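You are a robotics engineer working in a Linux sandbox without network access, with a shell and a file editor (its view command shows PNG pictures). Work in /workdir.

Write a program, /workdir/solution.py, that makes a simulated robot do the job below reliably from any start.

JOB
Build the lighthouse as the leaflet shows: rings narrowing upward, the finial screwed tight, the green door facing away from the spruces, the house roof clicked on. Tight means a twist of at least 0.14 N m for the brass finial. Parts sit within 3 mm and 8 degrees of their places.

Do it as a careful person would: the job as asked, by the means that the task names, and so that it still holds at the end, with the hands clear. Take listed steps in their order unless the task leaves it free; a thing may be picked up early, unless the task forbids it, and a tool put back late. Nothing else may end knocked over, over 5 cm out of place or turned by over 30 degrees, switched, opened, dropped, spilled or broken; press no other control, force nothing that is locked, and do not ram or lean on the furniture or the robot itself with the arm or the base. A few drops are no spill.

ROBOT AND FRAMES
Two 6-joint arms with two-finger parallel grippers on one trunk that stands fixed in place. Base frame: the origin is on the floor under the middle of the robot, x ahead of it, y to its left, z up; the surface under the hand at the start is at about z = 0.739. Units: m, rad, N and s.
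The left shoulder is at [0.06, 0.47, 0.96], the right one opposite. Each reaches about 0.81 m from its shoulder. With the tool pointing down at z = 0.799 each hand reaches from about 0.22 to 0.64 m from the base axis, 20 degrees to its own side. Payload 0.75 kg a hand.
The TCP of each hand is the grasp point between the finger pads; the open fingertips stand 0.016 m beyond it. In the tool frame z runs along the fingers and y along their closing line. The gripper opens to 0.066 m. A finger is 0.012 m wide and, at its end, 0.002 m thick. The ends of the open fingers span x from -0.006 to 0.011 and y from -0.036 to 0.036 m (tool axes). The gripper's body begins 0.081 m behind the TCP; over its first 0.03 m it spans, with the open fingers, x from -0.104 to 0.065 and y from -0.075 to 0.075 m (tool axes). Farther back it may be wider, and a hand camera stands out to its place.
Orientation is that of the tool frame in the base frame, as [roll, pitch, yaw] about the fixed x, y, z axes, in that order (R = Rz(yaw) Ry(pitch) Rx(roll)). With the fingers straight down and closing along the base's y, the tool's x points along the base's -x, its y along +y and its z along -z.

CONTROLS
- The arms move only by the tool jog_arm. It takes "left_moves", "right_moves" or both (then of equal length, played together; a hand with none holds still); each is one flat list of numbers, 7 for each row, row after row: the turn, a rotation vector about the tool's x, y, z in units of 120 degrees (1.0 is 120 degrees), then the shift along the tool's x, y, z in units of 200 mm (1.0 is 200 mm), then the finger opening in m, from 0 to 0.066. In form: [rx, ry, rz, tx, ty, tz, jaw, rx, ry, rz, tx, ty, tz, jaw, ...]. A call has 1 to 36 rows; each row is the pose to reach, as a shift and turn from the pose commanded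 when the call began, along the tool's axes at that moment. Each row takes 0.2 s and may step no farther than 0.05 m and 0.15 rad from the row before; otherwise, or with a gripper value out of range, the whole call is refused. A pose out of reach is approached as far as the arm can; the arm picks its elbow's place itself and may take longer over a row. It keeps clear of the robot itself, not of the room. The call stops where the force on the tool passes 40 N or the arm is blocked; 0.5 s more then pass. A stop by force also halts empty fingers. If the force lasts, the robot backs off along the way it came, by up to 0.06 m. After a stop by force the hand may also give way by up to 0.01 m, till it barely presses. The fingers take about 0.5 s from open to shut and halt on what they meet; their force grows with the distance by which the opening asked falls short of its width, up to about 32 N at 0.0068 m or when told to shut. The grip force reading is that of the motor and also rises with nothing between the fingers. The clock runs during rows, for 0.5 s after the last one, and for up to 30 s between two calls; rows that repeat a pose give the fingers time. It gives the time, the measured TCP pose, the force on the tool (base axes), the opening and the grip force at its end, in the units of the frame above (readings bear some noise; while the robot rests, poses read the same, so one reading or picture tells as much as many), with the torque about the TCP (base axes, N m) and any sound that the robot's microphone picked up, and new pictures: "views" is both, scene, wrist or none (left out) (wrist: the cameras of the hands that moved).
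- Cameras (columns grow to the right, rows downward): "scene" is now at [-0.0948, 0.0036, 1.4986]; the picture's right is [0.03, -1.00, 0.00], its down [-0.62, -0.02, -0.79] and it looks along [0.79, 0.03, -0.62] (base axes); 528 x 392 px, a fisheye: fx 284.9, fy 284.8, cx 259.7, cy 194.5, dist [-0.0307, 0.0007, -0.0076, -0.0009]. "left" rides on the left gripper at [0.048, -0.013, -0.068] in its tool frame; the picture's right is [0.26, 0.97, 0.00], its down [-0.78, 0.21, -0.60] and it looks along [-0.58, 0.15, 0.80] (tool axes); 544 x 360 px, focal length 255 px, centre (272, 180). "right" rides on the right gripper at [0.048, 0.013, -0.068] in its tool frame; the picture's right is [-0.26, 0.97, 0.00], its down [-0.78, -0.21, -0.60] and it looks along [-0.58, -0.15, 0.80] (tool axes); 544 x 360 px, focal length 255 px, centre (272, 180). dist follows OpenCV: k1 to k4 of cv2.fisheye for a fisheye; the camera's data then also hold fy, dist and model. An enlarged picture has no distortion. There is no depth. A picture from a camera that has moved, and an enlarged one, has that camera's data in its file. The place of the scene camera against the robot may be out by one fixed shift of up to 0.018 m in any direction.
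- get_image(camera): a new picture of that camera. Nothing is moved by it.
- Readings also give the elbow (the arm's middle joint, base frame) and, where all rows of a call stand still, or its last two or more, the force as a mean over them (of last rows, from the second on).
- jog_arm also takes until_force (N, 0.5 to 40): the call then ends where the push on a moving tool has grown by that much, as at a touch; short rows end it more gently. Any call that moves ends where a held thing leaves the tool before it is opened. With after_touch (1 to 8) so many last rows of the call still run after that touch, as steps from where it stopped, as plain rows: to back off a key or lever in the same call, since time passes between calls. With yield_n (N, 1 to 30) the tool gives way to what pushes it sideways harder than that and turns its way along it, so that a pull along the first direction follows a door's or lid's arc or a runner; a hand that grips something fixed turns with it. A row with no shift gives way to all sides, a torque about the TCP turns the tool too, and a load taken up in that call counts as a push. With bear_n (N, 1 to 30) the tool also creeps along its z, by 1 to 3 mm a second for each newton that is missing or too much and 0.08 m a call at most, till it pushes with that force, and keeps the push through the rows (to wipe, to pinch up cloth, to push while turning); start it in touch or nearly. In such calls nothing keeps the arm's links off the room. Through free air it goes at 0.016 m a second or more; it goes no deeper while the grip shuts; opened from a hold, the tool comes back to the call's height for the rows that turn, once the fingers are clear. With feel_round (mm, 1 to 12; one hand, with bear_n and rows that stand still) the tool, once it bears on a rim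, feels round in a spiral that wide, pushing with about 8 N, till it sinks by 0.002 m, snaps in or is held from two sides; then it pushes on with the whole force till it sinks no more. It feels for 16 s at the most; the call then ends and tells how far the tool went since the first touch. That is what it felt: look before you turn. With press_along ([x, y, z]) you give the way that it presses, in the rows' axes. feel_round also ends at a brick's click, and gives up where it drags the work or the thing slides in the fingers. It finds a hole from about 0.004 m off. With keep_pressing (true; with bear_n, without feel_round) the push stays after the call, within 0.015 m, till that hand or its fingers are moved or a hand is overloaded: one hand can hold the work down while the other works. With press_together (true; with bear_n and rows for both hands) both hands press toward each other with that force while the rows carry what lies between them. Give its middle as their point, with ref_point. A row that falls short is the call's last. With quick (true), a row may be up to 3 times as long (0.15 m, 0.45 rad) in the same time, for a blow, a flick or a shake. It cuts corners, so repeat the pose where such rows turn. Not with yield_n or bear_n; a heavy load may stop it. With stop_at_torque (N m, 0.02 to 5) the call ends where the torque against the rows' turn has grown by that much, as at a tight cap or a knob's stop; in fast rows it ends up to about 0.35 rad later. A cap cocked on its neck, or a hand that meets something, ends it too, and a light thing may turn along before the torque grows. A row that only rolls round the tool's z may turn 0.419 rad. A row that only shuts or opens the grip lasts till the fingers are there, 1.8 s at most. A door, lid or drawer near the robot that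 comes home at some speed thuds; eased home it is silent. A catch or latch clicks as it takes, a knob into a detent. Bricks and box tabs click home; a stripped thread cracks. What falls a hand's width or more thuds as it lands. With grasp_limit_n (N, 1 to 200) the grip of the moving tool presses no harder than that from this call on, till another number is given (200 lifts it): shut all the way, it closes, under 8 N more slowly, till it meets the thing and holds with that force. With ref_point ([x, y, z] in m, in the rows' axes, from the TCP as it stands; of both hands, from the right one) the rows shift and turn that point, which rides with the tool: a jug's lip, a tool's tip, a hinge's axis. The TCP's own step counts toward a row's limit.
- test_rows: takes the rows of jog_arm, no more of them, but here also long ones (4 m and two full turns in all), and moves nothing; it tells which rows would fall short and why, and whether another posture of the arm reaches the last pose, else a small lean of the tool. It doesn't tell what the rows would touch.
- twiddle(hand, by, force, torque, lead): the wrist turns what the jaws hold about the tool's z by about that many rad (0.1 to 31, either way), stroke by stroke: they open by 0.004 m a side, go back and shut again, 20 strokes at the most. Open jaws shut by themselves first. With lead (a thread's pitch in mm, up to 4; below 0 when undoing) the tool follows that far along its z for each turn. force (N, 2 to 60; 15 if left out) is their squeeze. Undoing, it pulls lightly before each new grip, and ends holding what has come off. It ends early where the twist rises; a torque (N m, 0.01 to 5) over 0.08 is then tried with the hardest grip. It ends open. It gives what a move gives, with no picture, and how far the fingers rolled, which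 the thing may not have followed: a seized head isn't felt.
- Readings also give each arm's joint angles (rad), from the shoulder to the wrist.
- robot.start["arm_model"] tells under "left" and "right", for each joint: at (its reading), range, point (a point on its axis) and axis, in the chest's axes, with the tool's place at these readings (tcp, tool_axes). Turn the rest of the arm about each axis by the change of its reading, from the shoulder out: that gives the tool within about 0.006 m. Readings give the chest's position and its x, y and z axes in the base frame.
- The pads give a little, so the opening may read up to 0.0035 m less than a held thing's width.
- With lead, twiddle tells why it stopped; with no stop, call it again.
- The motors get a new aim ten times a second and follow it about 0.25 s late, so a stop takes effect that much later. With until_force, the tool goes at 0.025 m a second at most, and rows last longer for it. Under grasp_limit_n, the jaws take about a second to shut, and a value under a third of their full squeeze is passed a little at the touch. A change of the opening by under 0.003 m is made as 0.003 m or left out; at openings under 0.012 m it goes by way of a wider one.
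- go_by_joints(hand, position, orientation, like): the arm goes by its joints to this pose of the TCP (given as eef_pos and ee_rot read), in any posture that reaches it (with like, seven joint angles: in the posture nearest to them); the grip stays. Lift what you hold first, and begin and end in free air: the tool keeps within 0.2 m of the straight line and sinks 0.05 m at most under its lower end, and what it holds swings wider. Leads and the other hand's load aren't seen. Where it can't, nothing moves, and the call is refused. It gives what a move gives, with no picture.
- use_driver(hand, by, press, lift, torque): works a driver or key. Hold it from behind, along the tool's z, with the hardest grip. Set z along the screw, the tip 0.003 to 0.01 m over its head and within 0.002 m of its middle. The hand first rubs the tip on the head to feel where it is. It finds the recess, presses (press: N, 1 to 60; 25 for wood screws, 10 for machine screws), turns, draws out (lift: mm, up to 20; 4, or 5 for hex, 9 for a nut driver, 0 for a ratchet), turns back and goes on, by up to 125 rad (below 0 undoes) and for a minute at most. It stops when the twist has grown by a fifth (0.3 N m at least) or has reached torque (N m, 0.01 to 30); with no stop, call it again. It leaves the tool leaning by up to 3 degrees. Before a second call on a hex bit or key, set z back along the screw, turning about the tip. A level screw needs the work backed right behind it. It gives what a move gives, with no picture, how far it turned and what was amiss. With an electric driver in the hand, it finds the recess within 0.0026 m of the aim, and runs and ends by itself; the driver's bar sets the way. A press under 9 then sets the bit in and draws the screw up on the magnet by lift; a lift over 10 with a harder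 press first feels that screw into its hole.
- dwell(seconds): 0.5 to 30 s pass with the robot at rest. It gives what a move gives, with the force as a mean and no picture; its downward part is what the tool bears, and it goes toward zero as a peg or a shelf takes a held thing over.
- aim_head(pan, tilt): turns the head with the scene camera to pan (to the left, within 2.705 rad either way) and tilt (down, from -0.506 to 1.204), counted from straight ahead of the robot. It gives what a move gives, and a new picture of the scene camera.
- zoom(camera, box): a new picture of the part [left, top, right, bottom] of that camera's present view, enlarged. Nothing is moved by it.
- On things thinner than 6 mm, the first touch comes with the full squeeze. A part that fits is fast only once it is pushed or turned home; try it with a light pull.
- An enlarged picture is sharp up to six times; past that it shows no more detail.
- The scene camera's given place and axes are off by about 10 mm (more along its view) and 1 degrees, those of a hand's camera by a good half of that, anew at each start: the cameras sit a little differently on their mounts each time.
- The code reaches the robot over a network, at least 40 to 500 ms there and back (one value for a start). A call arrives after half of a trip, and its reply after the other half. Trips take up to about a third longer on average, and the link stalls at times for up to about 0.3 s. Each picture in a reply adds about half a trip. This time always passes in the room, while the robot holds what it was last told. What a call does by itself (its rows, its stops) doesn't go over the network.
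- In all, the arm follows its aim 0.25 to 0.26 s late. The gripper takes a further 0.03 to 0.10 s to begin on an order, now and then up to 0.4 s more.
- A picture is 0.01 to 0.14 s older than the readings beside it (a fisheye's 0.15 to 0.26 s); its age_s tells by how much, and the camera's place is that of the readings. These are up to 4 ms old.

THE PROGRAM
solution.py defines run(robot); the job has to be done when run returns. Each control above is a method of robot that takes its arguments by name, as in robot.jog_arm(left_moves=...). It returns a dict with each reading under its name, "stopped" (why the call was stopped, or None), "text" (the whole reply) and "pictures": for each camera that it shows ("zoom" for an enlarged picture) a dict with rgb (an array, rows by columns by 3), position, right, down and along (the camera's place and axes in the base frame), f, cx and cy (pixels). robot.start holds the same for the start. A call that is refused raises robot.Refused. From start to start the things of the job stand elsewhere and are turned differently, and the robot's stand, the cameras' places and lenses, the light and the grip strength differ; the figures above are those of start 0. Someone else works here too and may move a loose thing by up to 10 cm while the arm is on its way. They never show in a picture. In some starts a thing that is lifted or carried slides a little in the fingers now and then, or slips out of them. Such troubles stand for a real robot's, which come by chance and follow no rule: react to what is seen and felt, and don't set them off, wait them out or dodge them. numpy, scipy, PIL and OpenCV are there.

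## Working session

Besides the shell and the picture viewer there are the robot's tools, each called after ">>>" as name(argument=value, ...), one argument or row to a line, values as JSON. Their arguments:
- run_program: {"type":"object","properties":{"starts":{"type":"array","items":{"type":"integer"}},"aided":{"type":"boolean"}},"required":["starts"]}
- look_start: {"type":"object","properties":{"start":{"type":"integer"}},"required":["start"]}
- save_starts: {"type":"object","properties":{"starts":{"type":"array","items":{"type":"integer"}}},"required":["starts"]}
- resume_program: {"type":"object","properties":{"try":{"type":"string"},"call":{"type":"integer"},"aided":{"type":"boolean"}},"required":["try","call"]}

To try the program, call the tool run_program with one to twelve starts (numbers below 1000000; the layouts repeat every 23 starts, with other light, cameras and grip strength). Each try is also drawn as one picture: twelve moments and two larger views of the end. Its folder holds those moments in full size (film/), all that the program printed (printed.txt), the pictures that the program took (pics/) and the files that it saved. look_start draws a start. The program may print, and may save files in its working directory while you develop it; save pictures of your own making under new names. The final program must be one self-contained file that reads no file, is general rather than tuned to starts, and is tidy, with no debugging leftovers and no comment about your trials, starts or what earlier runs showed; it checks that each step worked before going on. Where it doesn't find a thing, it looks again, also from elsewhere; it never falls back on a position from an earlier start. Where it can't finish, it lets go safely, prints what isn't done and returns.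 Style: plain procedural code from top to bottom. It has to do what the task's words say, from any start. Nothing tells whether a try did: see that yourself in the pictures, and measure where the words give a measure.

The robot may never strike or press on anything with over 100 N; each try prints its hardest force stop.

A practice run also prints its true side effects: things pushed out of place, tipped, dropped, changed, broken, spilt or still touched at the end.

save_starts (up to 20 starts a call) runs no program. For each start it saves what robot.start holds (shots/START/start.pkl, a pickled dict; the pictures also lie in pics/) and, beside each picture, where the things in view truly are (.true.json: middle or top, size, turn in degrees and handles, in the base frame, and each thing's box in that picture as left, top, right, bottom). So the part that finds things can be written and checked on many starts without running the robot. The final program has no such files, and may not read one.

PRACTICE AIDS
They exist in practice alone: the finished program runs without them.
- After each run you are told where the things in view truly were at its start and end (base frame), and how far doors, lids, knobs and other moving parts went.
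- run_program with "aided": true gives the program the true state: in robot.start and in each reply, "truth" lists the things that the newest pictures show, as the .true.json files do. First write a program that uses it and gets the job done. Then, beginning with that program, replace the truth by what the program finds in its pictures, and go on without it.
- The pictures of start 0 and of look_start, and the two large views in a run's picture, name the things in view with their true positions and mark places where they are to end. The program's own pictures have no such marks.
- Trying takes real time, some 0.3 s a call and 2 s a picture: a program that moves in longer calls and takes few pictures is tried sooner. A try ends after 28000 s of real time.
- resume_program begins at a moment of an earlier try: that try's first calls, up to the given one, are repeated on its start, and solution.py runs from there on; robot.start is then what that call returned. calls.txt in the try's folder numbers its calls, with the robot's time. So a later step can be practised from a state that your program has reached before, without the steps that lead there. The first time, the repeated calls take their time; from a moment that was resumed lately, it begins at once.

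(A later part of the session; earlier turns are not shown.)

```bash
cd /workdir && ls runs | tail -20 && wc -l src/*.py && free -m
```

```text
022_start1
023_start1
024_start1
025_start1
026_start1
027_start24
027_start26
027_start29
027_start33
028_start12
028_start13
028_start14
028_start15
028_start16
028_start17
028_start18
028_start19
028_start20
028_start21
028_start22
    83 src/10_geometry.py
    95 src/20_mesh.py
   165 src/22_kit.py
    48 src/25_colour.py
   188 src/30_fit.py
    71 src/40_arm.py
   102 src/42_room.py
   140 src/45_motion.py
   202 src/50_survey.py
   200 src/52_parts.py
   126 src/55_calibrate.py
   160 src/60_plan.py
   270 src/70_handle.py
    39 src/72_press.py
    78 src/75_screw.py
    85 src/80_tow.py
    76 src/89_world.py
  2128 total
               total        used        free      shared  buff/cache   available
Mem:            3984         358        3624          13         240        3626
Swap:              0           0           0
```

```bash
cd /workdir && ls -la runs/028_start18 | head -20; tail -15 runs/028_start18/printed.txt | cut -c1-220; tail -15 runs/028_start18/trace.txt | cut -c1-220; tail -5 runs/028_start18/calls.txt | cut -c1-200
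```

```text
total 1672
drwxr-xr-x  4 agent agent    4096 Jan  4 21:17 .
drwxr-xr-x 78 agent agent    4096 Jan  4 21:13 ..
-rw-r--r--  1 agent agent    1555 Jan  1  1970 calls.txt
drwxr-xr-x  2 agent agent    4096 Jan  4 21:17 film
-rw-r--r--  1 agent agent 1567954 Jan  1  1970 film.png
drwxr-xr-x  2 agent agent    4096 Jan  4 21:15 pics
-rw-r--r--  1 agent agent       0 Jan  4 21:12 printed.txt
-rw-r--r--  1 agent agent  115947 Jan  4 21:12 solution.py
-rw-r--r--  1 agent agent     212 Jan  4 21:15 trace.txt
74 calibrated 0.9353723408786022 0.7348443924213536 [  8.   -2.9  -2.  -18.   24.8  72.8  -0.2   0.    0.7   0.6   0.1   0.6   1.9] [-14.5 -14.   -2.7  48.    9.1  42.9   0.7   3.1   0.3  -4.    0.1   5.9   4.8]
81 184.7 s zoom
82 184.8 s zoom
83 184.9 s zoom
84 185.0 s zoom
85 185.1 s zoom
```

```bash
cd /workdir && cat src/52_parts.py src/89_world.py; cat exp/bear.py; cat mk.sh
```

```text
# ---------------------------------------------------------------- finding the parts


def slabs(w):
    """Pose, outline and height of the ledge and the mats."""
    return [(w.ledge, LEDGE_RIM, DECK * MM), *((T, PAD_RIM, MAT_THICKNESS * MM) for T in w.mats)]


def outside(rim, points):
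    """How far points lie outside an outline."""
    return (points[:, :2] @ rim[:, :2].T + rim[:, 2]).max(1)


def grounded(w, part, T, eye):
    """The poses on the line of sight from eye through T at which a part can rest, by how little they cut into things."""
    ray = apply(T, part.middle) - eye
    foot = apply(T, part.shell)[:, 2].min() - w.table
    sinks = {0, part.socket} if T[2, 2] > 0.9 and part.name in PEGGED else {0}
    options = []
    for on, sink in [(None, 0), *itertools.product(range(3), sinks)]:
        level = 0 if on is None else slabs(w)[on][2] * w.size - sink
        U = shifted(T, ray * (level - foot) / ray[2])
        cut = 0
        for k, (slab, rim, top) in enumerate(slabs(w)):
            points = apply(inv(slab) @ U, part.middle[None] if k == on else part.shell)
            beyond = outside(rim, points)
            cut = max(cut, beyond[0] if k == on else np.minimum(-beyond, top - points[:, 2]).max())
        options.append((cut, U))
    goal = goal_of(w, part)
    U = shifted(T, ray * ((goal[:2, 3] - eye[:2]) @ ray[:2] / (ray[:2] @ ray[:2]) - 1))
    if norm(apply(U, part.middle)[:2] - goal[:2, 3]) < 0.6 * part.radius and -0.02 < (U - goal)[2, 3] < entry(w, part) + 0.02:
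        options = [option for option in options if not part.on_rod or norm((option[1] - goal)[:2, 3]) > 0.7 * part.radius]
        options += [(0, shifted(U, ray * (height - (U - goal)[2, 3]) / ray[2])) for height in {0, part.socket, max((U - goal)[2, 3], 0)}]
    options.sort(key=lambda option: option[0])
    return [U for cut, U in options if cut < options[0][0] + 4 * MM]


def screens(w, pic, part, T):
    """What may hide a part near T in a picture, with poses in the camera's frame."""
    eye, C = pic['camera'][:3, 3], inv(pic['camera'])
    ray = unit(apply(T, part.middle) - eye)
    near = [(other.mesh, other.T) for other in w.parts if other is not part and other.T is not None
            and norm(np.cross(apply(other.T, other.middle) - eye, ray)) < 0.07]
    return [*pic.get('screens', []), *((mesh, C @ U) for mesh, U in [(LEDGE, w.ledge), *((PAD, mat) for mat in w.mats), *near])]


def fit_part(w, part, pics, T, tilt, height, reaches=(8, 5, 3), aside=6 * MM):
    """Fits a part to pictures, of which the last is trusted most; tilt, height and aside tell how far T may be off."""
    def moved(x):
        return nudged(T @ pose(p=part.middle), x) @ pose(p=-part.middle)

    sights = [dict(pic=pic, mesh=part.mesh, others=screens(w, pic, part, T), count=120,
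                   place=lambda x, C=inv(pic['camera']), earlier=pic is not pics[-1]: C @ shifted(moved(x), earlier * x[6:]))
              for pic in pics]
    x = fit(sights, [aside, aside, height, tilt, tilt, 0.2] + [2 * MM] * 3, reaches)[0]
    score = 0.8 * part.radius * (T[2, 2] > 0.8 and not any('hand' in pic for pic in pics))  # from afar, upright is likelier
    for s in sights:
        line, (alike, area) = s['line'], filling(s['pic'], part.mesh, s['place'](x), s['others'])
        score += (s['hit'] - 0.55).sum() * line['spacing'] * line['pixel'] + (alike - 0.9) * area / (5 * MM)
        support = s['support'] * min(1, 3 * line['share']) * min(1, alike / 0.7)
    return SimpleNamespace(T=moved(x), support=support, score=score, sights=sights)


def lookalikes(part, T):
    """The poses in which the part has nearly the same outline as at T."""
    turns = [about(2, np.pi / 8) if part.name in REVERSIBLE else about(0, np.pi)]
    if part.boxy:
        turns = [R for R in CUBE_TURNS if np.trace(R) < 2]
    return [T @ pose(R, part.middle - R @ part.middle) for R in turns]


def likeliest(expected, rivals):
    """The expected fit, unless a rival is clearly better."""
    return best_of([expected, *(rival for rival in rivals if rival.score > expected.score + 6 * MM)])


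def levelled(part, T):
    """T turned onto the nearest face of the part."""
    down = -T[2, :3]
    faces = np.array([-Z, *part.faces]) @ about(2, part.round * np.arctan2(down[1], down[0])).T
    return T @ pose(shortest_turn(faces[np.argmax(faces @ down)], down), part.middle) @ pose(p=-part.middle)


def slid(w, part, pic, T):
    """T moved a little along the table, to where it goes best with a picture."""
    U = pic['camera'] @ slide(pic, part.mesh, inv(pic['camera']) @ T, 7 * MM, 0, screens(w, pic, part, T), 8)[1]
    return on_ray(U, pic['camera'], T[2, 3])


def refine(w, part, pics, T):
    """The resting pose near T that explains the pictures best; flat on a face, unless it clearly leans."""
    eye = pics[0]['camera'][:3, 3]
    free = best_of(fit_part(w, part, pics, V, 0.15, MM) for U in grounded(w, part, T, eye) for V in (U, slid(w, part, pics[-1], U)))
    free = likeliest(free, (fit_part(w, part, pics, V, 0.15, MM) for U in lookalikes(part, free.T) for V in grounded(w, part, U, eye)))
    flat = best_of(fit_part(w, part, pics, V, 1e-4, 0.7 * MM) for U in grounded(w, part, levelled(part, free.T), eye)
                   for V in (U, slid(w, part, pics[-1], U)))
    return flat if flat.support > free.support - 0.04 and flat.score > 0.8 * free.score else free


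def attitudes(part, effort):
    """Turns to try for a part: upright; then on each of its faces; then any."""
    any_way = [about(2, spin) @ about(1, tilt) @ Z for tilt in np.arange(20, 180, 20) * DEG
               for spin in ([0] if part.round else np.arange(0, 360 / len(part.turns), 45) * DEG)]
    for down in ([-Z], [face for face in part.faces if face[2] > -0.99], any_way)[effort]:
        count = int(1 + 19 * abs(down[0])) if part.round else (24, 24, 16)[effort]
        for heading in np.arange(count if effort or part.round else count // len(part.turns)) * 2 * np.pi / count:
            yield about(2, heading) @ shortest_turn(down, -Z)


def explained(w, pic):
    """The pixels that show the fingers or known parts, and the paints of the ledge and the leaflet."""
    C = inv(pic['camera'])
    canvas = np.full(pic['rgb'].shape[:2], 255, np.uint8)
    things = [*pic.get('screens', []), *((part.mesh, C @ part.T) for part in w.parts if part.T is not None)]
    for mesh, T in sorted(things, key=lambda thing: -thing[1][2, 3]):
        paint_map(pic, mesh, T, canvas)
    shown = (canvas != 255) & (likeness(pic['tone'], np.minimum(canvas, WIRE)) + (canvas >= DARK) > 0.1)
    return shown, paint_map(pic, LEDGE, C @ w.ledge, paint_map(pic, leaflet_mesh(*w.leaflet), C))


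def seeds(w, pic, paint, known, count):
    """Points over the table where a picture shows patches of a paint that nothing known explains."""
    if paint == WIRE:
        shown = np.minimum(cv2.morphologyEx(pic['tone'][2], cv2.MORPH_BLACKHAT, np.ones((7, 7))), 0.6) * 3
    else:
        shown = likeness(pic['tone'], paint) * (1 - (known[1] == STONE) * likeness(pic['tone'], STONE))
    taken = cv2.dilate(np.uint8(known[0] | (known[1] == (SHADE if paint >= WHITE else BRASS))), np.ones((5, 5)))
    shown, points = top_view({**pic, 'rgb': np.pad((shown * (1 - taken))[3:-3, 3:-3], 3)}, w.table + 0.025)
    blob = (cv2.GaussianBlur(shown, (0, 0), 4 if paint >= WHITE else 2.2) - cv2.GaussianBlur(shown, (0, 0), 16)) * w.tabletop
    out = []
    while len(out) < count and blob.max() > 0.08:
        out.append(points.reshape(-1, 3)[blob.argmax()])
        blob[norm(points - out[-1], axis=2) < 0.024] = 0
    return out


def search(w, part, pic, seed, effort):
    """The likeliest poses of a part round a seed."""
    C, eye = inv(pic['camera']), pic['camera'][:3, 3]
    others = screens(w, pic, part, pose(p=seed))
    others = [other for other in others if hidden(apply(C, seed + 0.02 * np.array([X, -X, Y, -Y])), *other).any()]
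    tries = sorted((slide(pic, part.blurred, C @ pose(R, seed - R @ part.middle), 0.01 + part.radius / 2, 0, others, 9)
                    for R in attitudes(part, effort)), key=lambda tried: -tried[0])
    return [fit_part(w, part, [pic], T, 0.2, 2 * MM, (10, 6, 4, 3)) for score, rough in tries[:4 + effort] if score > 0.2
            for T in grounded(w, part, pic['camera'] @ rough, eye)]


def is_new(w, pic, known, part, T):
    """Whether a part at T is in its place, or else before the leaflet, within the picture and not mostly on pixels that are known."""
    uv = project(pic, apply(T, part.shell[None] * 0.8 + 0.2 * part.middle))
    shown = sample(np.float32(known[0]), uv).mean() < 0.6 and inside(pic, uv).mean() > (0.95 if 'hand' in pic else 0.5)
    return shown and behind(w.leaflet, apply(T, part.middle)) < -0.25 * part.radius or sits(part, T, goal_of(w, part), 8 * MM, 10 * DEG)


def misses(part, T):
    """How often a hand has sought the part at T in vain."""
    return sum(norm(apply(T - U, part.middle)) < 0.012 for U in part.missed)


def find_parts(w, pic, wanted=None):
    """Looks in a picture for the parts whose place is unknown, for a wanted one also round its goal; the clearest are taken first."""
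    pic['tone'] = tone(pic['rgb'])
    offers = []
    for effort, enough in enumerate((0.8, 0.75, 0.7 if 'hand' in pic else 0.55)):
        missing = {part.name: part for part in w.parts if part.T is None}
        known = explained(w, pic)
        spots = {paint: seeds(w, pic, paint, known, 2 + 2 * sum(paint in part.paints for part in w.parts if part.T is None))
                 for paint in {paint for part in missing.values() for paint in part.paints}}
        offers += [(part.name, found) for part in missing.values() for paint in part.paints for seed in spots[paint]
                   for found in search(w, part, pic, seed, effort)]
        if wanted and wanted.T is None:
            offers += [(wanted.name, found) for height in (0, wanted.socket)
                       for found in search(w, wanted, pic, apply(goal_of(w, wanted), wanted.middle + height * Z), effort)]
        for name, found in sorted(offers, key=lambda offer: -offer[1].score):
            part = next((part for part in [wanted, *w.parts] if part and part.name == name and part.T is None), None)
            if part and found.support > enough - 0.1 and found.score > 0 and is_new(w, pic, known, part, found.T):
                found = refine(w, part, [pic], found.T)
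                if found.support > min(enough + 0.1 * misses(part, found.T), 0.85) and is_new(w, pic, known, part, found.T):
                    part.T, part.seen, part.found, part.effort = found.T, [pic], found, effort
                    known = explained(w, pic)


def review(w, pic):
    """Finds the mats anew if they have moved, and forgets the places of the parts that a picture from the head does not show there."""
    C = inv(w.head)
    things = [(LEDGE, C @ w.ledge), *((part.mesh, C @ part.T) for part in w.parts if part.T is not None)]
    for k, mat in enumerate(w.mats):
        found = fit_flat(pic, PAD, mat, others=things)
        if found.score < 0.6:
            found = best_of([found, fit_mat(pic, find_mats(pic, w.ledge)[k])])
        w.mats[k] = found.T
    w.furniture = furniture(w)
    for part in w.parts:
        built_in = part.done and (part.on_rod or any(other.base is part and other.done for other in w.parts))
        if part.T is not None and not built_in:
            found = fit_part(w, part, [pic], part.T, 0.02, MM, (5, 3))
            if found.support < (0.3 if part.done else 0.55) and found.sights[0]['line']['share'] > 0.5:
                part.T, part.done = None, False


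# ---------------------------------------------------------------- the job


def new_world(robot):
    w = SimpleNamespace(robot=robot, arms={hand: new_arm(hand, robot.start) for hand in HANDS}, table=0.739, furniture=None, parts=[],
                        clicked=False, turns=0, lens=robot.start['pictures']['scene'])
    note(w, robot.start)
    return w


def recover(w, part):
    """Gently sets down or lets go of what a hand still holds, and takes both arms out of the way."""
    for arm in w.arms.values():
        arm.pace = PACE / 3
        for attempt in range(4):
            try:
                note(w, w.robot.dwell(seconds=0.5))
                if arm.held is not None and arm.gap > 4 * MM and attempt < 2 and not is_threaded(w, part, arm.tcp @ arm.held):
                    put(w, arm, part, None)
                elif arm.jaw == 0:
                    let_go(w, arm, arm.release)
                park(w, arm)
                break
            except (Mishap, w.robot.Refused) as trouble:
                print(f'{arm.hand} arm: {trouble}')
        arm.pace = PACE
    watch_ledge(w)


def mount(w, part):
    """Works at a part until it sits in its place."""
    for _ in range(9):
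        try:
            fetch_ledge(w)
            if part.T is None:
                locate(w, part)
            if part.seen and is_home(w, part, part.T):
                part.done = True
            elif part.name == 'roof' and sits(part, part.T, goal_of(w, part), 4.5 * MM, 10 * DEG):
                confirm(w, press_on(w, part), part)
            elif part.name == 'finial' and sits(part, part.T, goal_of(w, part), 0.015, np.inf):
                confirm(w, tighten(w, part), part)
            else:
                arm, stop = take(w, part)
                if put(w, arm, part, stop).seat is part and part.fast:
                    confirm(w, arm, part)
        except (Mishap, w.robot.Refused) as trouble:
            print(f'{part.name}: {trouble}')
            recover(w, part)
        if part.done:
            break


def build(w):
    """Mounts the parts that are not yet in place, in their order, and then looks the model over."""
    for part in w.parts:
        if not part.done and (part.base is None or part.base.done):
            mount(w, part)
    watch_ledge(w)
    review(w, scene_picture(w))


def run(robot):
    w = new_world(robot)
    for _ in range(3):
        try:
            if not w.parts:
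                get_bearings(w)
            if not all(part.done for part in w.parts):
                build(w)
        except (Mishap, robot.Refused) as trouble:
            print(trouble)
    left = [part.name for part in w.parts if not part.done] if w.parts else ['all parts']
    print('Not in place or not fast: ' + ', '.join(left) if left else 'The lighthouse is built.')


def body(robot):
    w = new_world(robot); get_bearings(w); save(w, f'w{len(LOG) - 1}.pkl')
run = guarded(body)
#!/bin/bash
# mk.sh [exp] : build solution.py from src (+ exp/head.py + exp/NAME.py)
cd /workdir; cat src/*.py > solution.py
[ -n "$1" ] && cat exp/head.py $(for e in "$@"; do echo exp/$e.py; done) >> solution.py
python3 -c "import solution"
```

```bash
cd /workdir && cat src/30_fit.py src/25_colour.py; cat tmp/b1.py; cat tmp/cal0.py; cat ct.py
```

```text
# ---------------------------------------------------------------- fitting shapes to pictures


def pixels(pic, points):
    """Columns and rows of points given in the camera's frame."""
    return points[..., :2] / np.maximum(points[..., 2:], 1e-4) * pic['f'] + pic['centre']


def inside(pic, uv, margin=2):
    h, w = pic['rgb'].shape[:2]
    return (uv[..., 0] > margin) & (uv[..., 1] > margin) & (uv[..., 0] < w - 1 - margin) & (uv[..., 1] < h - 1 - margin)


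def sample(image, uv):
    uv = np.ascontiguousarray(uv, np.float32)
    return cv2.remap(image, uv, None, cv2.INTER_LINEAR, borderMode=cv2.BORDER_REPLICATE)


def cross(a, b):
    return a[..., [1, 2, 0]] * b[..., [2, 0, 1]] - a[..., [2, 0, 1]] * b[..., [1, 2, 0]]


def hidden(points, mesh, T):
    """Which points (camera frame) have some thickness of the mesh at T in front of them."""
    V = apply(T, mesh['V'])
    flat, spots = V[:, :2] / np.maximum(V[:, 2:], 1e-4), points[:, :2] / points[:, 2:]
    near = ((spots >= flat.min(0)) & (spots <= flat.max(0))).all(1) & (points[:, 2] > V[:, 2].min())
    if not near.any():
        return near
    corners = flat[mesh['F']]
    A = V[mesh['F'][((corners.max(1) >= spots[near].min(0)) & (corners.min(1) <= spots[near].max(0))).all(1)]]
    planes = cross(A, np.roll(A, -1, axis=1))
    volume = (planes[:, 0] * A[:, 2]).sum(1)
    p = points[near] + 1e-7 * np.array([0.7, 1.3, 0])
    s = [(planes[:, k] * np.sign(volume)[:, None]) @ p.T for k in range(3)]
    face, point = np.nonzero((s[0] > 0) & (s[1] > 0) & (s[2] > 0))
    share = np.abs(volume[face]) / (s[0][face, point] + s[1][face, point] + s[2][face, point])
    depth = np.bincount(point, -np.sign(volume[face]) * np.maximum(1 - share, 0), len(p)) * norm(p, axis=1)
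    near[near] = depth > 0.4 * MM
    return near


def outline(pic, mesh, T, others=(), count=250):
    """Points along the visible contours and creases of a mesh, with their normals in the picture."""
    V = apply(T, mesh['V'])
    facing = -(unit(mesh['N'] @ T[:3, :3].T) * unit(V[mesh['F'][:, 0]])).sum(1)[mesh['sides']]
    contour = facing.prod(1) < 0
    ids = np.flatnonzero((contour | (mesh['sharp'] & (facing.min(1) > 0.1))) & (V[mesh['edges'], 2].min(1) > 0.01))
    ends = pixels(pic, V[mesh['edges'][ids]])
    run = np.concatenate([[0], np.cumsum(norm(ends[:, 1] - ends[:, 0], axis=1))])
    at = np.arange(0.7, run[-1], max(2.0, run[-1] / 5000))
    k = np.searchsorted(run, at) - 1
    t = (at - run[k]) / (run[k + 1] - run[k])
    shown = np.flatnonzero(inside(pic, ends[k, 0] + t[:, None] * (ends[k, 1] - ends[k, 0])))
    stride = len(shown) // (2 * count) + 1
    k, t = k[shown[::stride]], t[shown[::stride]]
    a, b = mesh['edges'][ids[k]].T
    t = t * V[a, 2] / (t * V[a, 2] + (1 - t) * V[b, 2])
    points = mesh['V'][a] + t[:, None] * (mesh['V'][b] - mesh['V'][a])
    wire = mesh['paint'][mesh['sides'][ids[k], 0]] >= WIRE  # a wire has two contours, and does not show before its own part
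    seen = ~hidden(apply(T, points) * (1 + wire[:, None]), mesh, T) & ~(wire & (np.arange(len(k)) % 2 > 0))
    whole = max(seen.sum(), 1) * len(at) / max(len(shown), 1)
    for other, U in others:
        seen[seen] = ~hidden(apply(T, points[seen]), other, U)
    k, t, points = k[seen], t[seen], points[seen]
    e = ids[k]
    front = facing[e].argmax(1)
    face, back = mesh['sides'][e, front], mesh['sides'][e, 1 - front]
    uv = pixels(pic, apply(T, points))
    normal = unit(ends[k, 1] - ends[k, 0]) @ [[0, 1], [-1, 0]]
    inward = pixels(pic, apply(T, points * 0.99 + 0.01 * mesh['V'][mesh['F'][face]].mean(1))) - uv
    normal *= np.where((normal * inward).sum(1) > 0, -1, 1)[:, None]
    return dict(points=points, uv=uv, normal=normal, edge=e, t=t, inner=mesh['paint'][face],
                outer=np.where(contour[e], -1, mesh['paint'][back]), spacing=stride * max(2.0, run[-1] / 5000),
                pixel=np.abs(V[:, 2].mean()) / pic['f'], share=len(k) / max(whole, 1))


def edge_worth(line, before, after):
    """How well the colours on the two sides of edges go with an outline's paints."""
    inner, outer = line['inner'][:, None], line['outer'][:, None]
    beyond = likeness(tone(after), np.where(outer < 0, inner, outer))
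    worth = (0.04 + 0.96 * likeness(tone(before), inner)) * np.where(outer < 0, 1 - 0.6 * beyond, 0.1 + 0.9 * beyond)
    return np.where(inner >= WIRE, 1, worth)


def edge_strength(line, before, at, after):
    """The step in colour across edges, which counts more in the dark; for wires, how much they stand out from both sides."""
    ridge = np.abs(at - np.clip(at, np.minimum(before, after), np.maximum(before, after)))
    ridge, step, light = (v @ np.ones(3, np.float32) for v in (ridge, (after - before) ** 2, before + after))
    return np.where(line['inner'][:, None] == WIRE, ridge, np.sqrt(step)) / np.minimum(0.25 + light / 800, 1)


def find_edges(pic, line, reach):
    """For each outline point, the offsets and worths of the three likeliest edges along its normal."""
    steps = np.arange(-int(reach) - 2, int(reach) + 3)
    normal = line['normal'][:, None]
    rays, along = line['uv'][:, None] + steps[:, None] * normal, normal @ [[0, 1], [-1, 0]]
    span = np.where(line['inner'] == WIRE, max(2.0, 1.4 * MM / line['pixel']), 1)[:, None, None]
    colours = [sum(sample(pic['rgb'], rays + k * span * normal + j * along) for j in (-1, 0, 1)) / 3 for k in range(-2, 3)]
    strength = edge_strength(line, *colours[1:4])
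    left, mid, right = strength[:, :-2], strength[:, 1:-1], strength[:, 2:]
    worth = (mid >= left) * (mid > right) * mid ** 2 / (mid ** 2 + 20 ** 2) * edge_worth(line, colours[0], colours[4])[:, 1:-1]
    offset = steps[1:-1] + np.clip((right - left) / np.maximum(4 * mid - 2 * left - 2 * right, 1e-6), -0.5, 0.5)
    best = np.argsort(-worth, axis=1)[:, :3]
    return np.take_along_axis(offset, best, 1), np.take_along_axis(worth, best, 1)


def match(sight, T, slack):
    """Distances (px) from the outline at T to the edges found, their weights, and their slopes against T."""
    pic, line = sight['pic'], sight['line']
    P = apply(T, line['points'])
    gaps = sight['offset'] - ((pixels(pic, P) - line['uv']) * line['normal']).sum(1)[:, None]
    noise = np.hypot(0.5, 0.12 * MM * pic['f'] / P[:, 2])
    chance = sight['worth'] * np.exp(-0.5 * gaps ** 2 / (slack ** 2 + 2 * noise[:, None] ** 2))
    best = chance.argmax(1)
    gap, chance = gaps[np.arange(len(P)), best], chance.max(1)
    sight['hit'] = chance / (chance + 0.15) * 1.15
    sight['support'] = sight['hit'].mean()
    weight = sight['hit'] / noise ** 2 * min(1, 40 / len(P)) / (1 + 0.2 * slack ** 2)
    pull = np.column_stack([line['normal'], -(line['normal'] * P[:, :2]).sum(1) / P[:, 2]]) * pic['f'] / P[:, 2:]
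    slope = pull[:, :, None] * np.column_stack([line['points'], np.ones(len(P))])[:, None]
    return gap, weight, slope.reshape(-1, 12)


def fit(sights, sigma, reaches=(10, 5, 3), x=None):
    """Corrections x, of prior spread sigma, that lay meshes on the edges in their pictures.

    A sight holds pic, mesh, place (x -> pose in the camera's frame) and what may hide the mesh;
    it is given the support that its outline finds. Returns x and its covariance.
    """
    sigma = np.asarray(sigma, float)
    x = np.zeros(len(sigma)) if x is None else np.array(x, float)
    for reach in reaches:
        live = []
        for s in sights:
            T = s['place'](x)
            s['line'], s['support'] = outline(s['pic'], s['mesh'], T, s.get('others', ()), s.get('count', 250)), 0.0
            s['hit'] = np.zeros(len(s['line']['uv']))
            if len(s['hit']) >= 8:
                s['offset'], s['worth'] = find_edges(s['pic'], s['line'], reach * s.get('wider', 1))
                s['moves'] = np.zeros((12, len(x)))
                for k in s.get('free', range(len(x))):
                    s['moves'][:, k] = (s['place'](x + 1e-6 * (np.arange(len(x)) == k)) - T)[:3].ravel() / 1e-6
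                live.append(s)
        for slack in (0.6 * reach, 0.4 * reach, 0.25 * reach, 0.2 * reach):
            H, g = np.diag(sigma ** -2), -x / sigma ** 2
            for s in live:
                gap, weight, slope = match(s, s['place'](x), slack * s.get('wider', 1))
                J = slope @ s['moves']
                H, g = H + J.T @ (J * weight[:, None]), g + J.T @ (gap * weight)
            x = x + np.linalg.solve(H, g)
    return x, inv(H)


def filling(pic, mesh, T, others):
    """How well, from 0 to 1, the colours on the visible faces of a mesh go with their paints, and the area of these."""
    points, face = surface(mesh['V'], mesh['F'], 3.5 * MM)
    P = apply(T, points)
    area = -((mesh['N'][face] @ T[:3, :3].T) * unit(P)).sum(1) * (3.5 * MM) ** 2
    seen = (area > 0) & inside(pic, pixels(pic, P)) & (mesh['paint'][face] < WIRE)
    for other, U in [(mesh, T), *others]:
        seen[seen] = ~hidden(P[seen], other, U)
    if not seen.any():
        return 1.0, 0.0
    alike = likeness(tone(sample(pic['rgb'], pixels(pic, P[None, seen]))[0]), mesh['paint'][face[seen]])
    return np.average(alike, weights=area[seen]), area[seen].sum()


def slide(pic, mesh, T, reach, depth=0.0, others=(), cells=14):
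    """The best score of an outline against edges of its paint, and T moved there, by up to reach across the view and depth along it."""
    line = outline(pic, mesh, T, others, 40)
    if len(line['uv']) < 8:
        return 0.0, T
    P = apply(T, line['points'])
    k = max(1, round(reach / line['pixel'] / cells))
    across, along = (np.arange(-int(r / cell), int(r / cell) + 1) * cell for r, cell in ((reach, k * line['pixel']), (depth, 2 * k * line['pixel'])))
    grid = np.stack(np.meshgrid(across, across, along), -1).reshape(-1, 3)
    moves = grid @ shortest_turn(Z, P.mean(0)).T
    if k not in pic:
        pic[k] = cv2.resize(pic['rgb'], None, fx=1 / k, fy=1 / k, interpolation=cv2.INTER_AREA)
    uv = (pixels(pic, P[:, None] + moves) + 0.5) / k - 0.5
    colours = [sample(pic[k], uv + side * line['normal'][:, None]) for side in (-1.2, 0, 1.2)]
    step = edge_strength(line, *colours) ** 2
    score = (step / (step + 30 ** 2) * edge_worth(line, colours[0], colours[2])).mean(0)
    score *= 1 - 0.1 * ((grid / [reach, reach, depth + MM]) ** 2).sum(1)
    return score.max(), shifted(T, moves[score.argmax()])


# ---------------------------------------------------------------- colours

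# For each paint, the ranges of log(red/green), log(blue/green) and log(brightness/128).
PAINT = np.float32([ranges for _, ranges in sorted({
    RED: [(0.62, 2.6), (-1.5, 0.15), (-1.1, 0.9)],
    GREEN: [(-2.6, -0.56), (-1.0, -0.38), (-0.8, 0.8)],
    BRASS: [(0.03, 0.42), (-3.0, -0.5), (-1.1, 0.6)],
    AMBER: [(0.03, 0.42), (-3.4, -0.3), (-0.3, 0.9)],
    BRICK: [(0.3, 0.68), (-1.2, -0.23), (-1.3, 0.6)],
    WOOD: [(0.05, 0.35), (-0.9, -0.18), (-1.0, 0.6)],
    BARK: [(0.25, 0.75), (-1.0, -0.2), (-1.4, 0.1)],
    WHITE: [(-0.07, 0.05), (-0.07, 0.04), (-0.25, 0.9)],
    GREY: [(-0.11, 0.0), (-0.01, 0.08), (-0.9, 0.45)],
    BLACK: [(-0.15, 0.06), (-0.06, 0.09), (-3.0, -0.15)],
    STONE: [(0.0, 0.1), (-0.11, -0.02), (0.1, 0.8)],
    SHADE: [(-0.12, 0.2), (-0.2, 0.12), (-1.3, 0.0)],
    MAT: [(-0.45, -0.19), (-0.24, -0.05), (-0.4, 0.5)],
    SHEEN: [(-0.4, 0.6), (-3.0, -0.3), (-3.0, 0.7)],
    DARK: [(-1.2, 0.6), (-0.6, 0.7), (-3.0, -0.55)],
    WIRE: [(-1.2, 0.6), (-0.6, 0.7), (-3.0, -0.3)],
    GLASS: [(-3.0, 3.0), (-3.0, 3.0), (-3.0, 0.9)],
}.items())])
STONE_COLOUR = np.array([205, 195, 182])


def tone(rgb):
    r, g, b = np.moveaxis(np.log(rgb + np.float32(8)), -1, 0)
    return r - g, b - g, np.maximum(np.maximum(r, g), b) - np.float32(np.log(136))


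def likeness(tones, paint):
    """From 0 to 1, how well tones go with a paint; a sheen may make it paler, and give black any hue."""
    pale = np.clip(1.4 - 1.6 * tones[2], 0.5, 1)
    low, high = PAINT[paint, :, 0], PAINT[paint, :, 1]
    red, blue, light = (t - np.clip(t, np.minimum(low[..., k], low[..., k] * pale), np.maximum(high[..., k], high[..., k] * pale))
                        for k, t in enumerate(tones))
    spread = 0.03 + 0.02 * np.exp(-1.5 * tones[2]) + ((paint == BLACK) & (tones[2] < -1.05))
    d = (red ** 2 + blue ** 2) / spread ** 2 + (light / 0.2) ** 2
    return 1 / (1 + d * np.sqrt(d))


def prepare(picture, gain=1):
    """A picture made ready for fitting, with the camera's pose as the robot gives it."""
    u, _, v = np.linalg.svd(np.column_stack([picture['right'], picture['down'], picture['along']]))
    return dict(rgb=cv2.GaussianBlur(picture['rgb'] * np.float32(gain) * np.ones(3, np.float32), (0, 0), 0.6), f=picture['f'],
                centre=np.array([picture['cx'], picture['cy']]) - 0.5, given=pose(u @ v, picture['position']))


# b1.py RUNPREFIX : calibration + detection against truth
import sys; sys.path.insert(0,'/workdir')
from ct import *
import re
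for d in sorted(glob.glob(f'/workdir/runs/{sys.argv[1]}*')):
    run=os.path.basename(d)
    if not glob.glob(d+'/w[0-9]*.pkl'): P(run,'NO STATE'); continue
    w=base(run); k=min(int(f.split('/w')[-1][:-4]) for f in glob.glob(d+'/w[0-9]*.pkl')); L=fl(run)[1]; p=next(l[2]['pictures']['zoom'] for l in L if 'zoom' in l[2]['pictures'])
    T=open(d+'/trace.txt').read().split('=====')[0]; sup=re.findall(r'found .*?(None|[\d.]+)\n',T); out=[]
    for q in w.parts:
        if q.T is None: out.append(f'{q.name} MISSING'); continue
        e=error(run,k,w,q,q.T) if 'truth' in L[0][2] else None
        if e is not None and (norm(e[:3])>6 or abs(e[3])>12 or abs(e[4])>6): out.append(f'{q.name} {np.round(e).astype(int).tolist()}')
    P(run,k,'head',np.round((w.head[:3,3]-p['position'])/MM).astype(int),'minsup',min(sup),'plans',*re.findall(r'plan \D*? ([\d.]+|inf) ',T),'|',*out)
# collect calibration inputs of runs -> tmp/cal/RUN.pkl
import sys; sys.path.insert(0,'/workdir')
from ct import *
class Rep(Pics):
    def __getattr__(s,name):
        if name in('zoom','get_image'): return Pics.__getattr__(s,name)
        def f(**kw):
            k=next(i for i in range(s.k+1,len(s.L)) if s.L[i][0] in('zoom','get_image'))
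            return dict(next(l[2] for l in s.L[k::-1] if 'left_eef_pos' in l[2]),stopped=None,text='')
        return f
class Got(Exception): pass
def inputs(run):
    r=Rep(run,0); d=folder(run); st=dict(r.L[0][2]); st['pictures']={c:dict(p,rgb=np.full((392,528,3) if c=='scene' else (360,544,3),100,np.uint8)) for c,p in st['pictures'].items()}; r.start=st
    w=new_world(r); c0=S.calibrate; t0,p0=S.travel,S.park
    def c(w,rounds): raise Got(rounds)
    S.calibrate=c; S.travel=S.park=lambda w,*a: note(w,r.dwell())
    try: get_bearings(w)
    except Got as e: rounds=e.args[0]
    finally: S.calibrate=c0; S.travel,S.park=t0,p0
    return w,rounds
RUNS='019_start0 019_start3 019_start5 019_start7 020_start2 020_start4 020_start6 020_start9 021_start1 021_start8 021_start10 021_start11 027_start33 027_start24 027_start26 027_start29'.split()
if __name__=='__main__':
    run=sys.argv[1]; w,rounds=inputs(run); f0=S.fit; K=[]
    S.fit=lambda s,*a,**k:(K.append(s),f0(s,*a,**k))[1]
    S.calibrate(w,rounds); ss=[s for s in K[-1] if s['pic'] is rounds[0][1][0]][:4]
    P([round(s['support'],2) for s in ss],[round(np.arctan2(T[1,0],T[0,0])/DEG) for T in w.mats])
    for h in HANDS: P(h,[round(float(s['support']),1) for s in K[-1] if s['pic'].get('hand')==h and s['mesh'] is PAD and len(s['hit'])>30])
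    im=ss[0]['pic']['rgb'].clip(0,255).astype(np.uint8).copy()
    for s in ss:
        for p,h in zip(s['line']['uv'],s['hit']): cv2.circle(im,(int(p[0]*16),int(p[1]*16)),30,(0,255,255) if h>.5 else (255,0,255),-1,cv2.LINE_AA,4)
    Image.fromarray(im[:,250:2250]).resize((1700,765)).save('/workdir/tmp/a.png')
# offline cases: for run,c in cases(name,*runs): w,arm,part=setup(run,c)
from hp import *
import functools
cv2.setNumThreads(1)
NAMES={'tower plinth':'plinth','railed gallery':'gallery','amber lens':'lens','lantern window':'window','lantern dome':'dome','keeper house':'house','brick chimney':'chimney','oil shed':'shed','toy spruce':'spruce'}
fl=functools.cache(files)
def folder(run): return glob.glob(f'/workdir/runs/*{run}')[-1]
class Pics:
    class Refused(Exception): pass
    def __init__(s,run,k): s.F,s.L=fl(run); s.k=k
    def last(s): return next(l[2] for l in s.L[s.k::-1] if 'left_eef_pos' in l[2])
    def __getattr__(s,name):
        def f(**kw):
            if name not in ('zoom','get_image'): return dict(s.last(),stopped=None,text='')
            s.k+=1
            while s.L[s.k][0]!=name: s.k+=1
            r=dict(s.L[s.k][2]); r['pictures']={c:dict(p,rgb=np.array(Image.open(s.F[s.k]).convert('RGB'))) for c,p in r['pictures'].items()}; return r
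        return f
@functools.cache
def base(run):
    d=folder(run); return restore(None,d,min(int(f.split('/w')[-1][:-4]) for f in glob.glob(d+'/w[0-9]*.pkl')))
@functools.lru_cache(4)
def scene(run,call):
    w=SimpleNamespace(**vars(base(run))); w.robot=Pics(run,call-11); return scene_picture(w)
def cases(name,*runs):
    return [(run,c) for run in runs for c in pickle.load(open(folder(run)+'/cases.pkl','rb')) if c['name']==name]
def setup(run,c):
    b=base(run); w=SimpleNamespace(**vars(b)); w.arms={h:SimpleNamespace(**vars(a)) for h,a in b.arms.items()}
    w.parts=[SimpleNamespace(**{**vars(p),**s,'missed':list(s['missed']),'seen':[]}) for p,s in zip(b.parts,c['parts'])]
    for p in w.parts:
        if p.base: p.base=w.parts[[q is p.base for q in b.parts].index(True)]
    part=w.parts[c['part']]; part.seen=[scene(run,k) for k in c['parts'][c['part']]['seen'] if k and c['name'] in ('inspect',)]
    w.ledge,w.mats=c['ledge'],list(c['mats']); w.robot=Pics(run,c['call']); note(w,w.robot.last())
    if c['name'] in ('take','locate'): w.furniture=furniture(w)
    for h,a in w.arms.items(): a.held=c['held'][h]
    return w,w.arms.get(c['hand']),part
def truths(run,call):
    out={}
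    for l in fl(run)[1][:call+1]:
        if l[2]['pictures']:
            now={}
            for t in l[2].get('truth') or []: now.setdefault(NAMES.get(t['name'],t['name']),[]).append(t)
            out.update(now)
    return out
def error(run,call,w,part,T):
    """position error in the ledge's terms, tilt error, yaw error"""
    tr=truths(run,call); led=tr['granite ledge'][0]
    if part.name not in tr: return None
    off=apply(w.ledge,(LEDGE['V'].min(0)*[1,1,0]+LEDGE['V'].max(0))/2)-led['centre']
    c=apply(T,(part.shell.min(0)+part.shell.max(0))/2)-off; t=min(tr[part.name],key=lambda t:norm(c-t['centre'])); d=(c-t['centre'])/MM
    if part.name=='spruce' and norm(d)>25: return None
    n=360/len(part.turns); yaw=(np.arctan2(T[1,0],T[0,0])/DEG-t['yaw']+n/2)%n-n/2
    return np.array([*d,np.arccos(np.clip(T[2,2],-1,1))/DEG-t['tilt'],yaw*(not part.round and t['tilt']<30)])
def show(n=48,cols=8,name='/workdir/tmp/a.png'):
    ims=[cv2.imdecode(j,1) for _,t,j in S.IMS][:n]; sheet(ims,min(cols,len(ims)),name)
```

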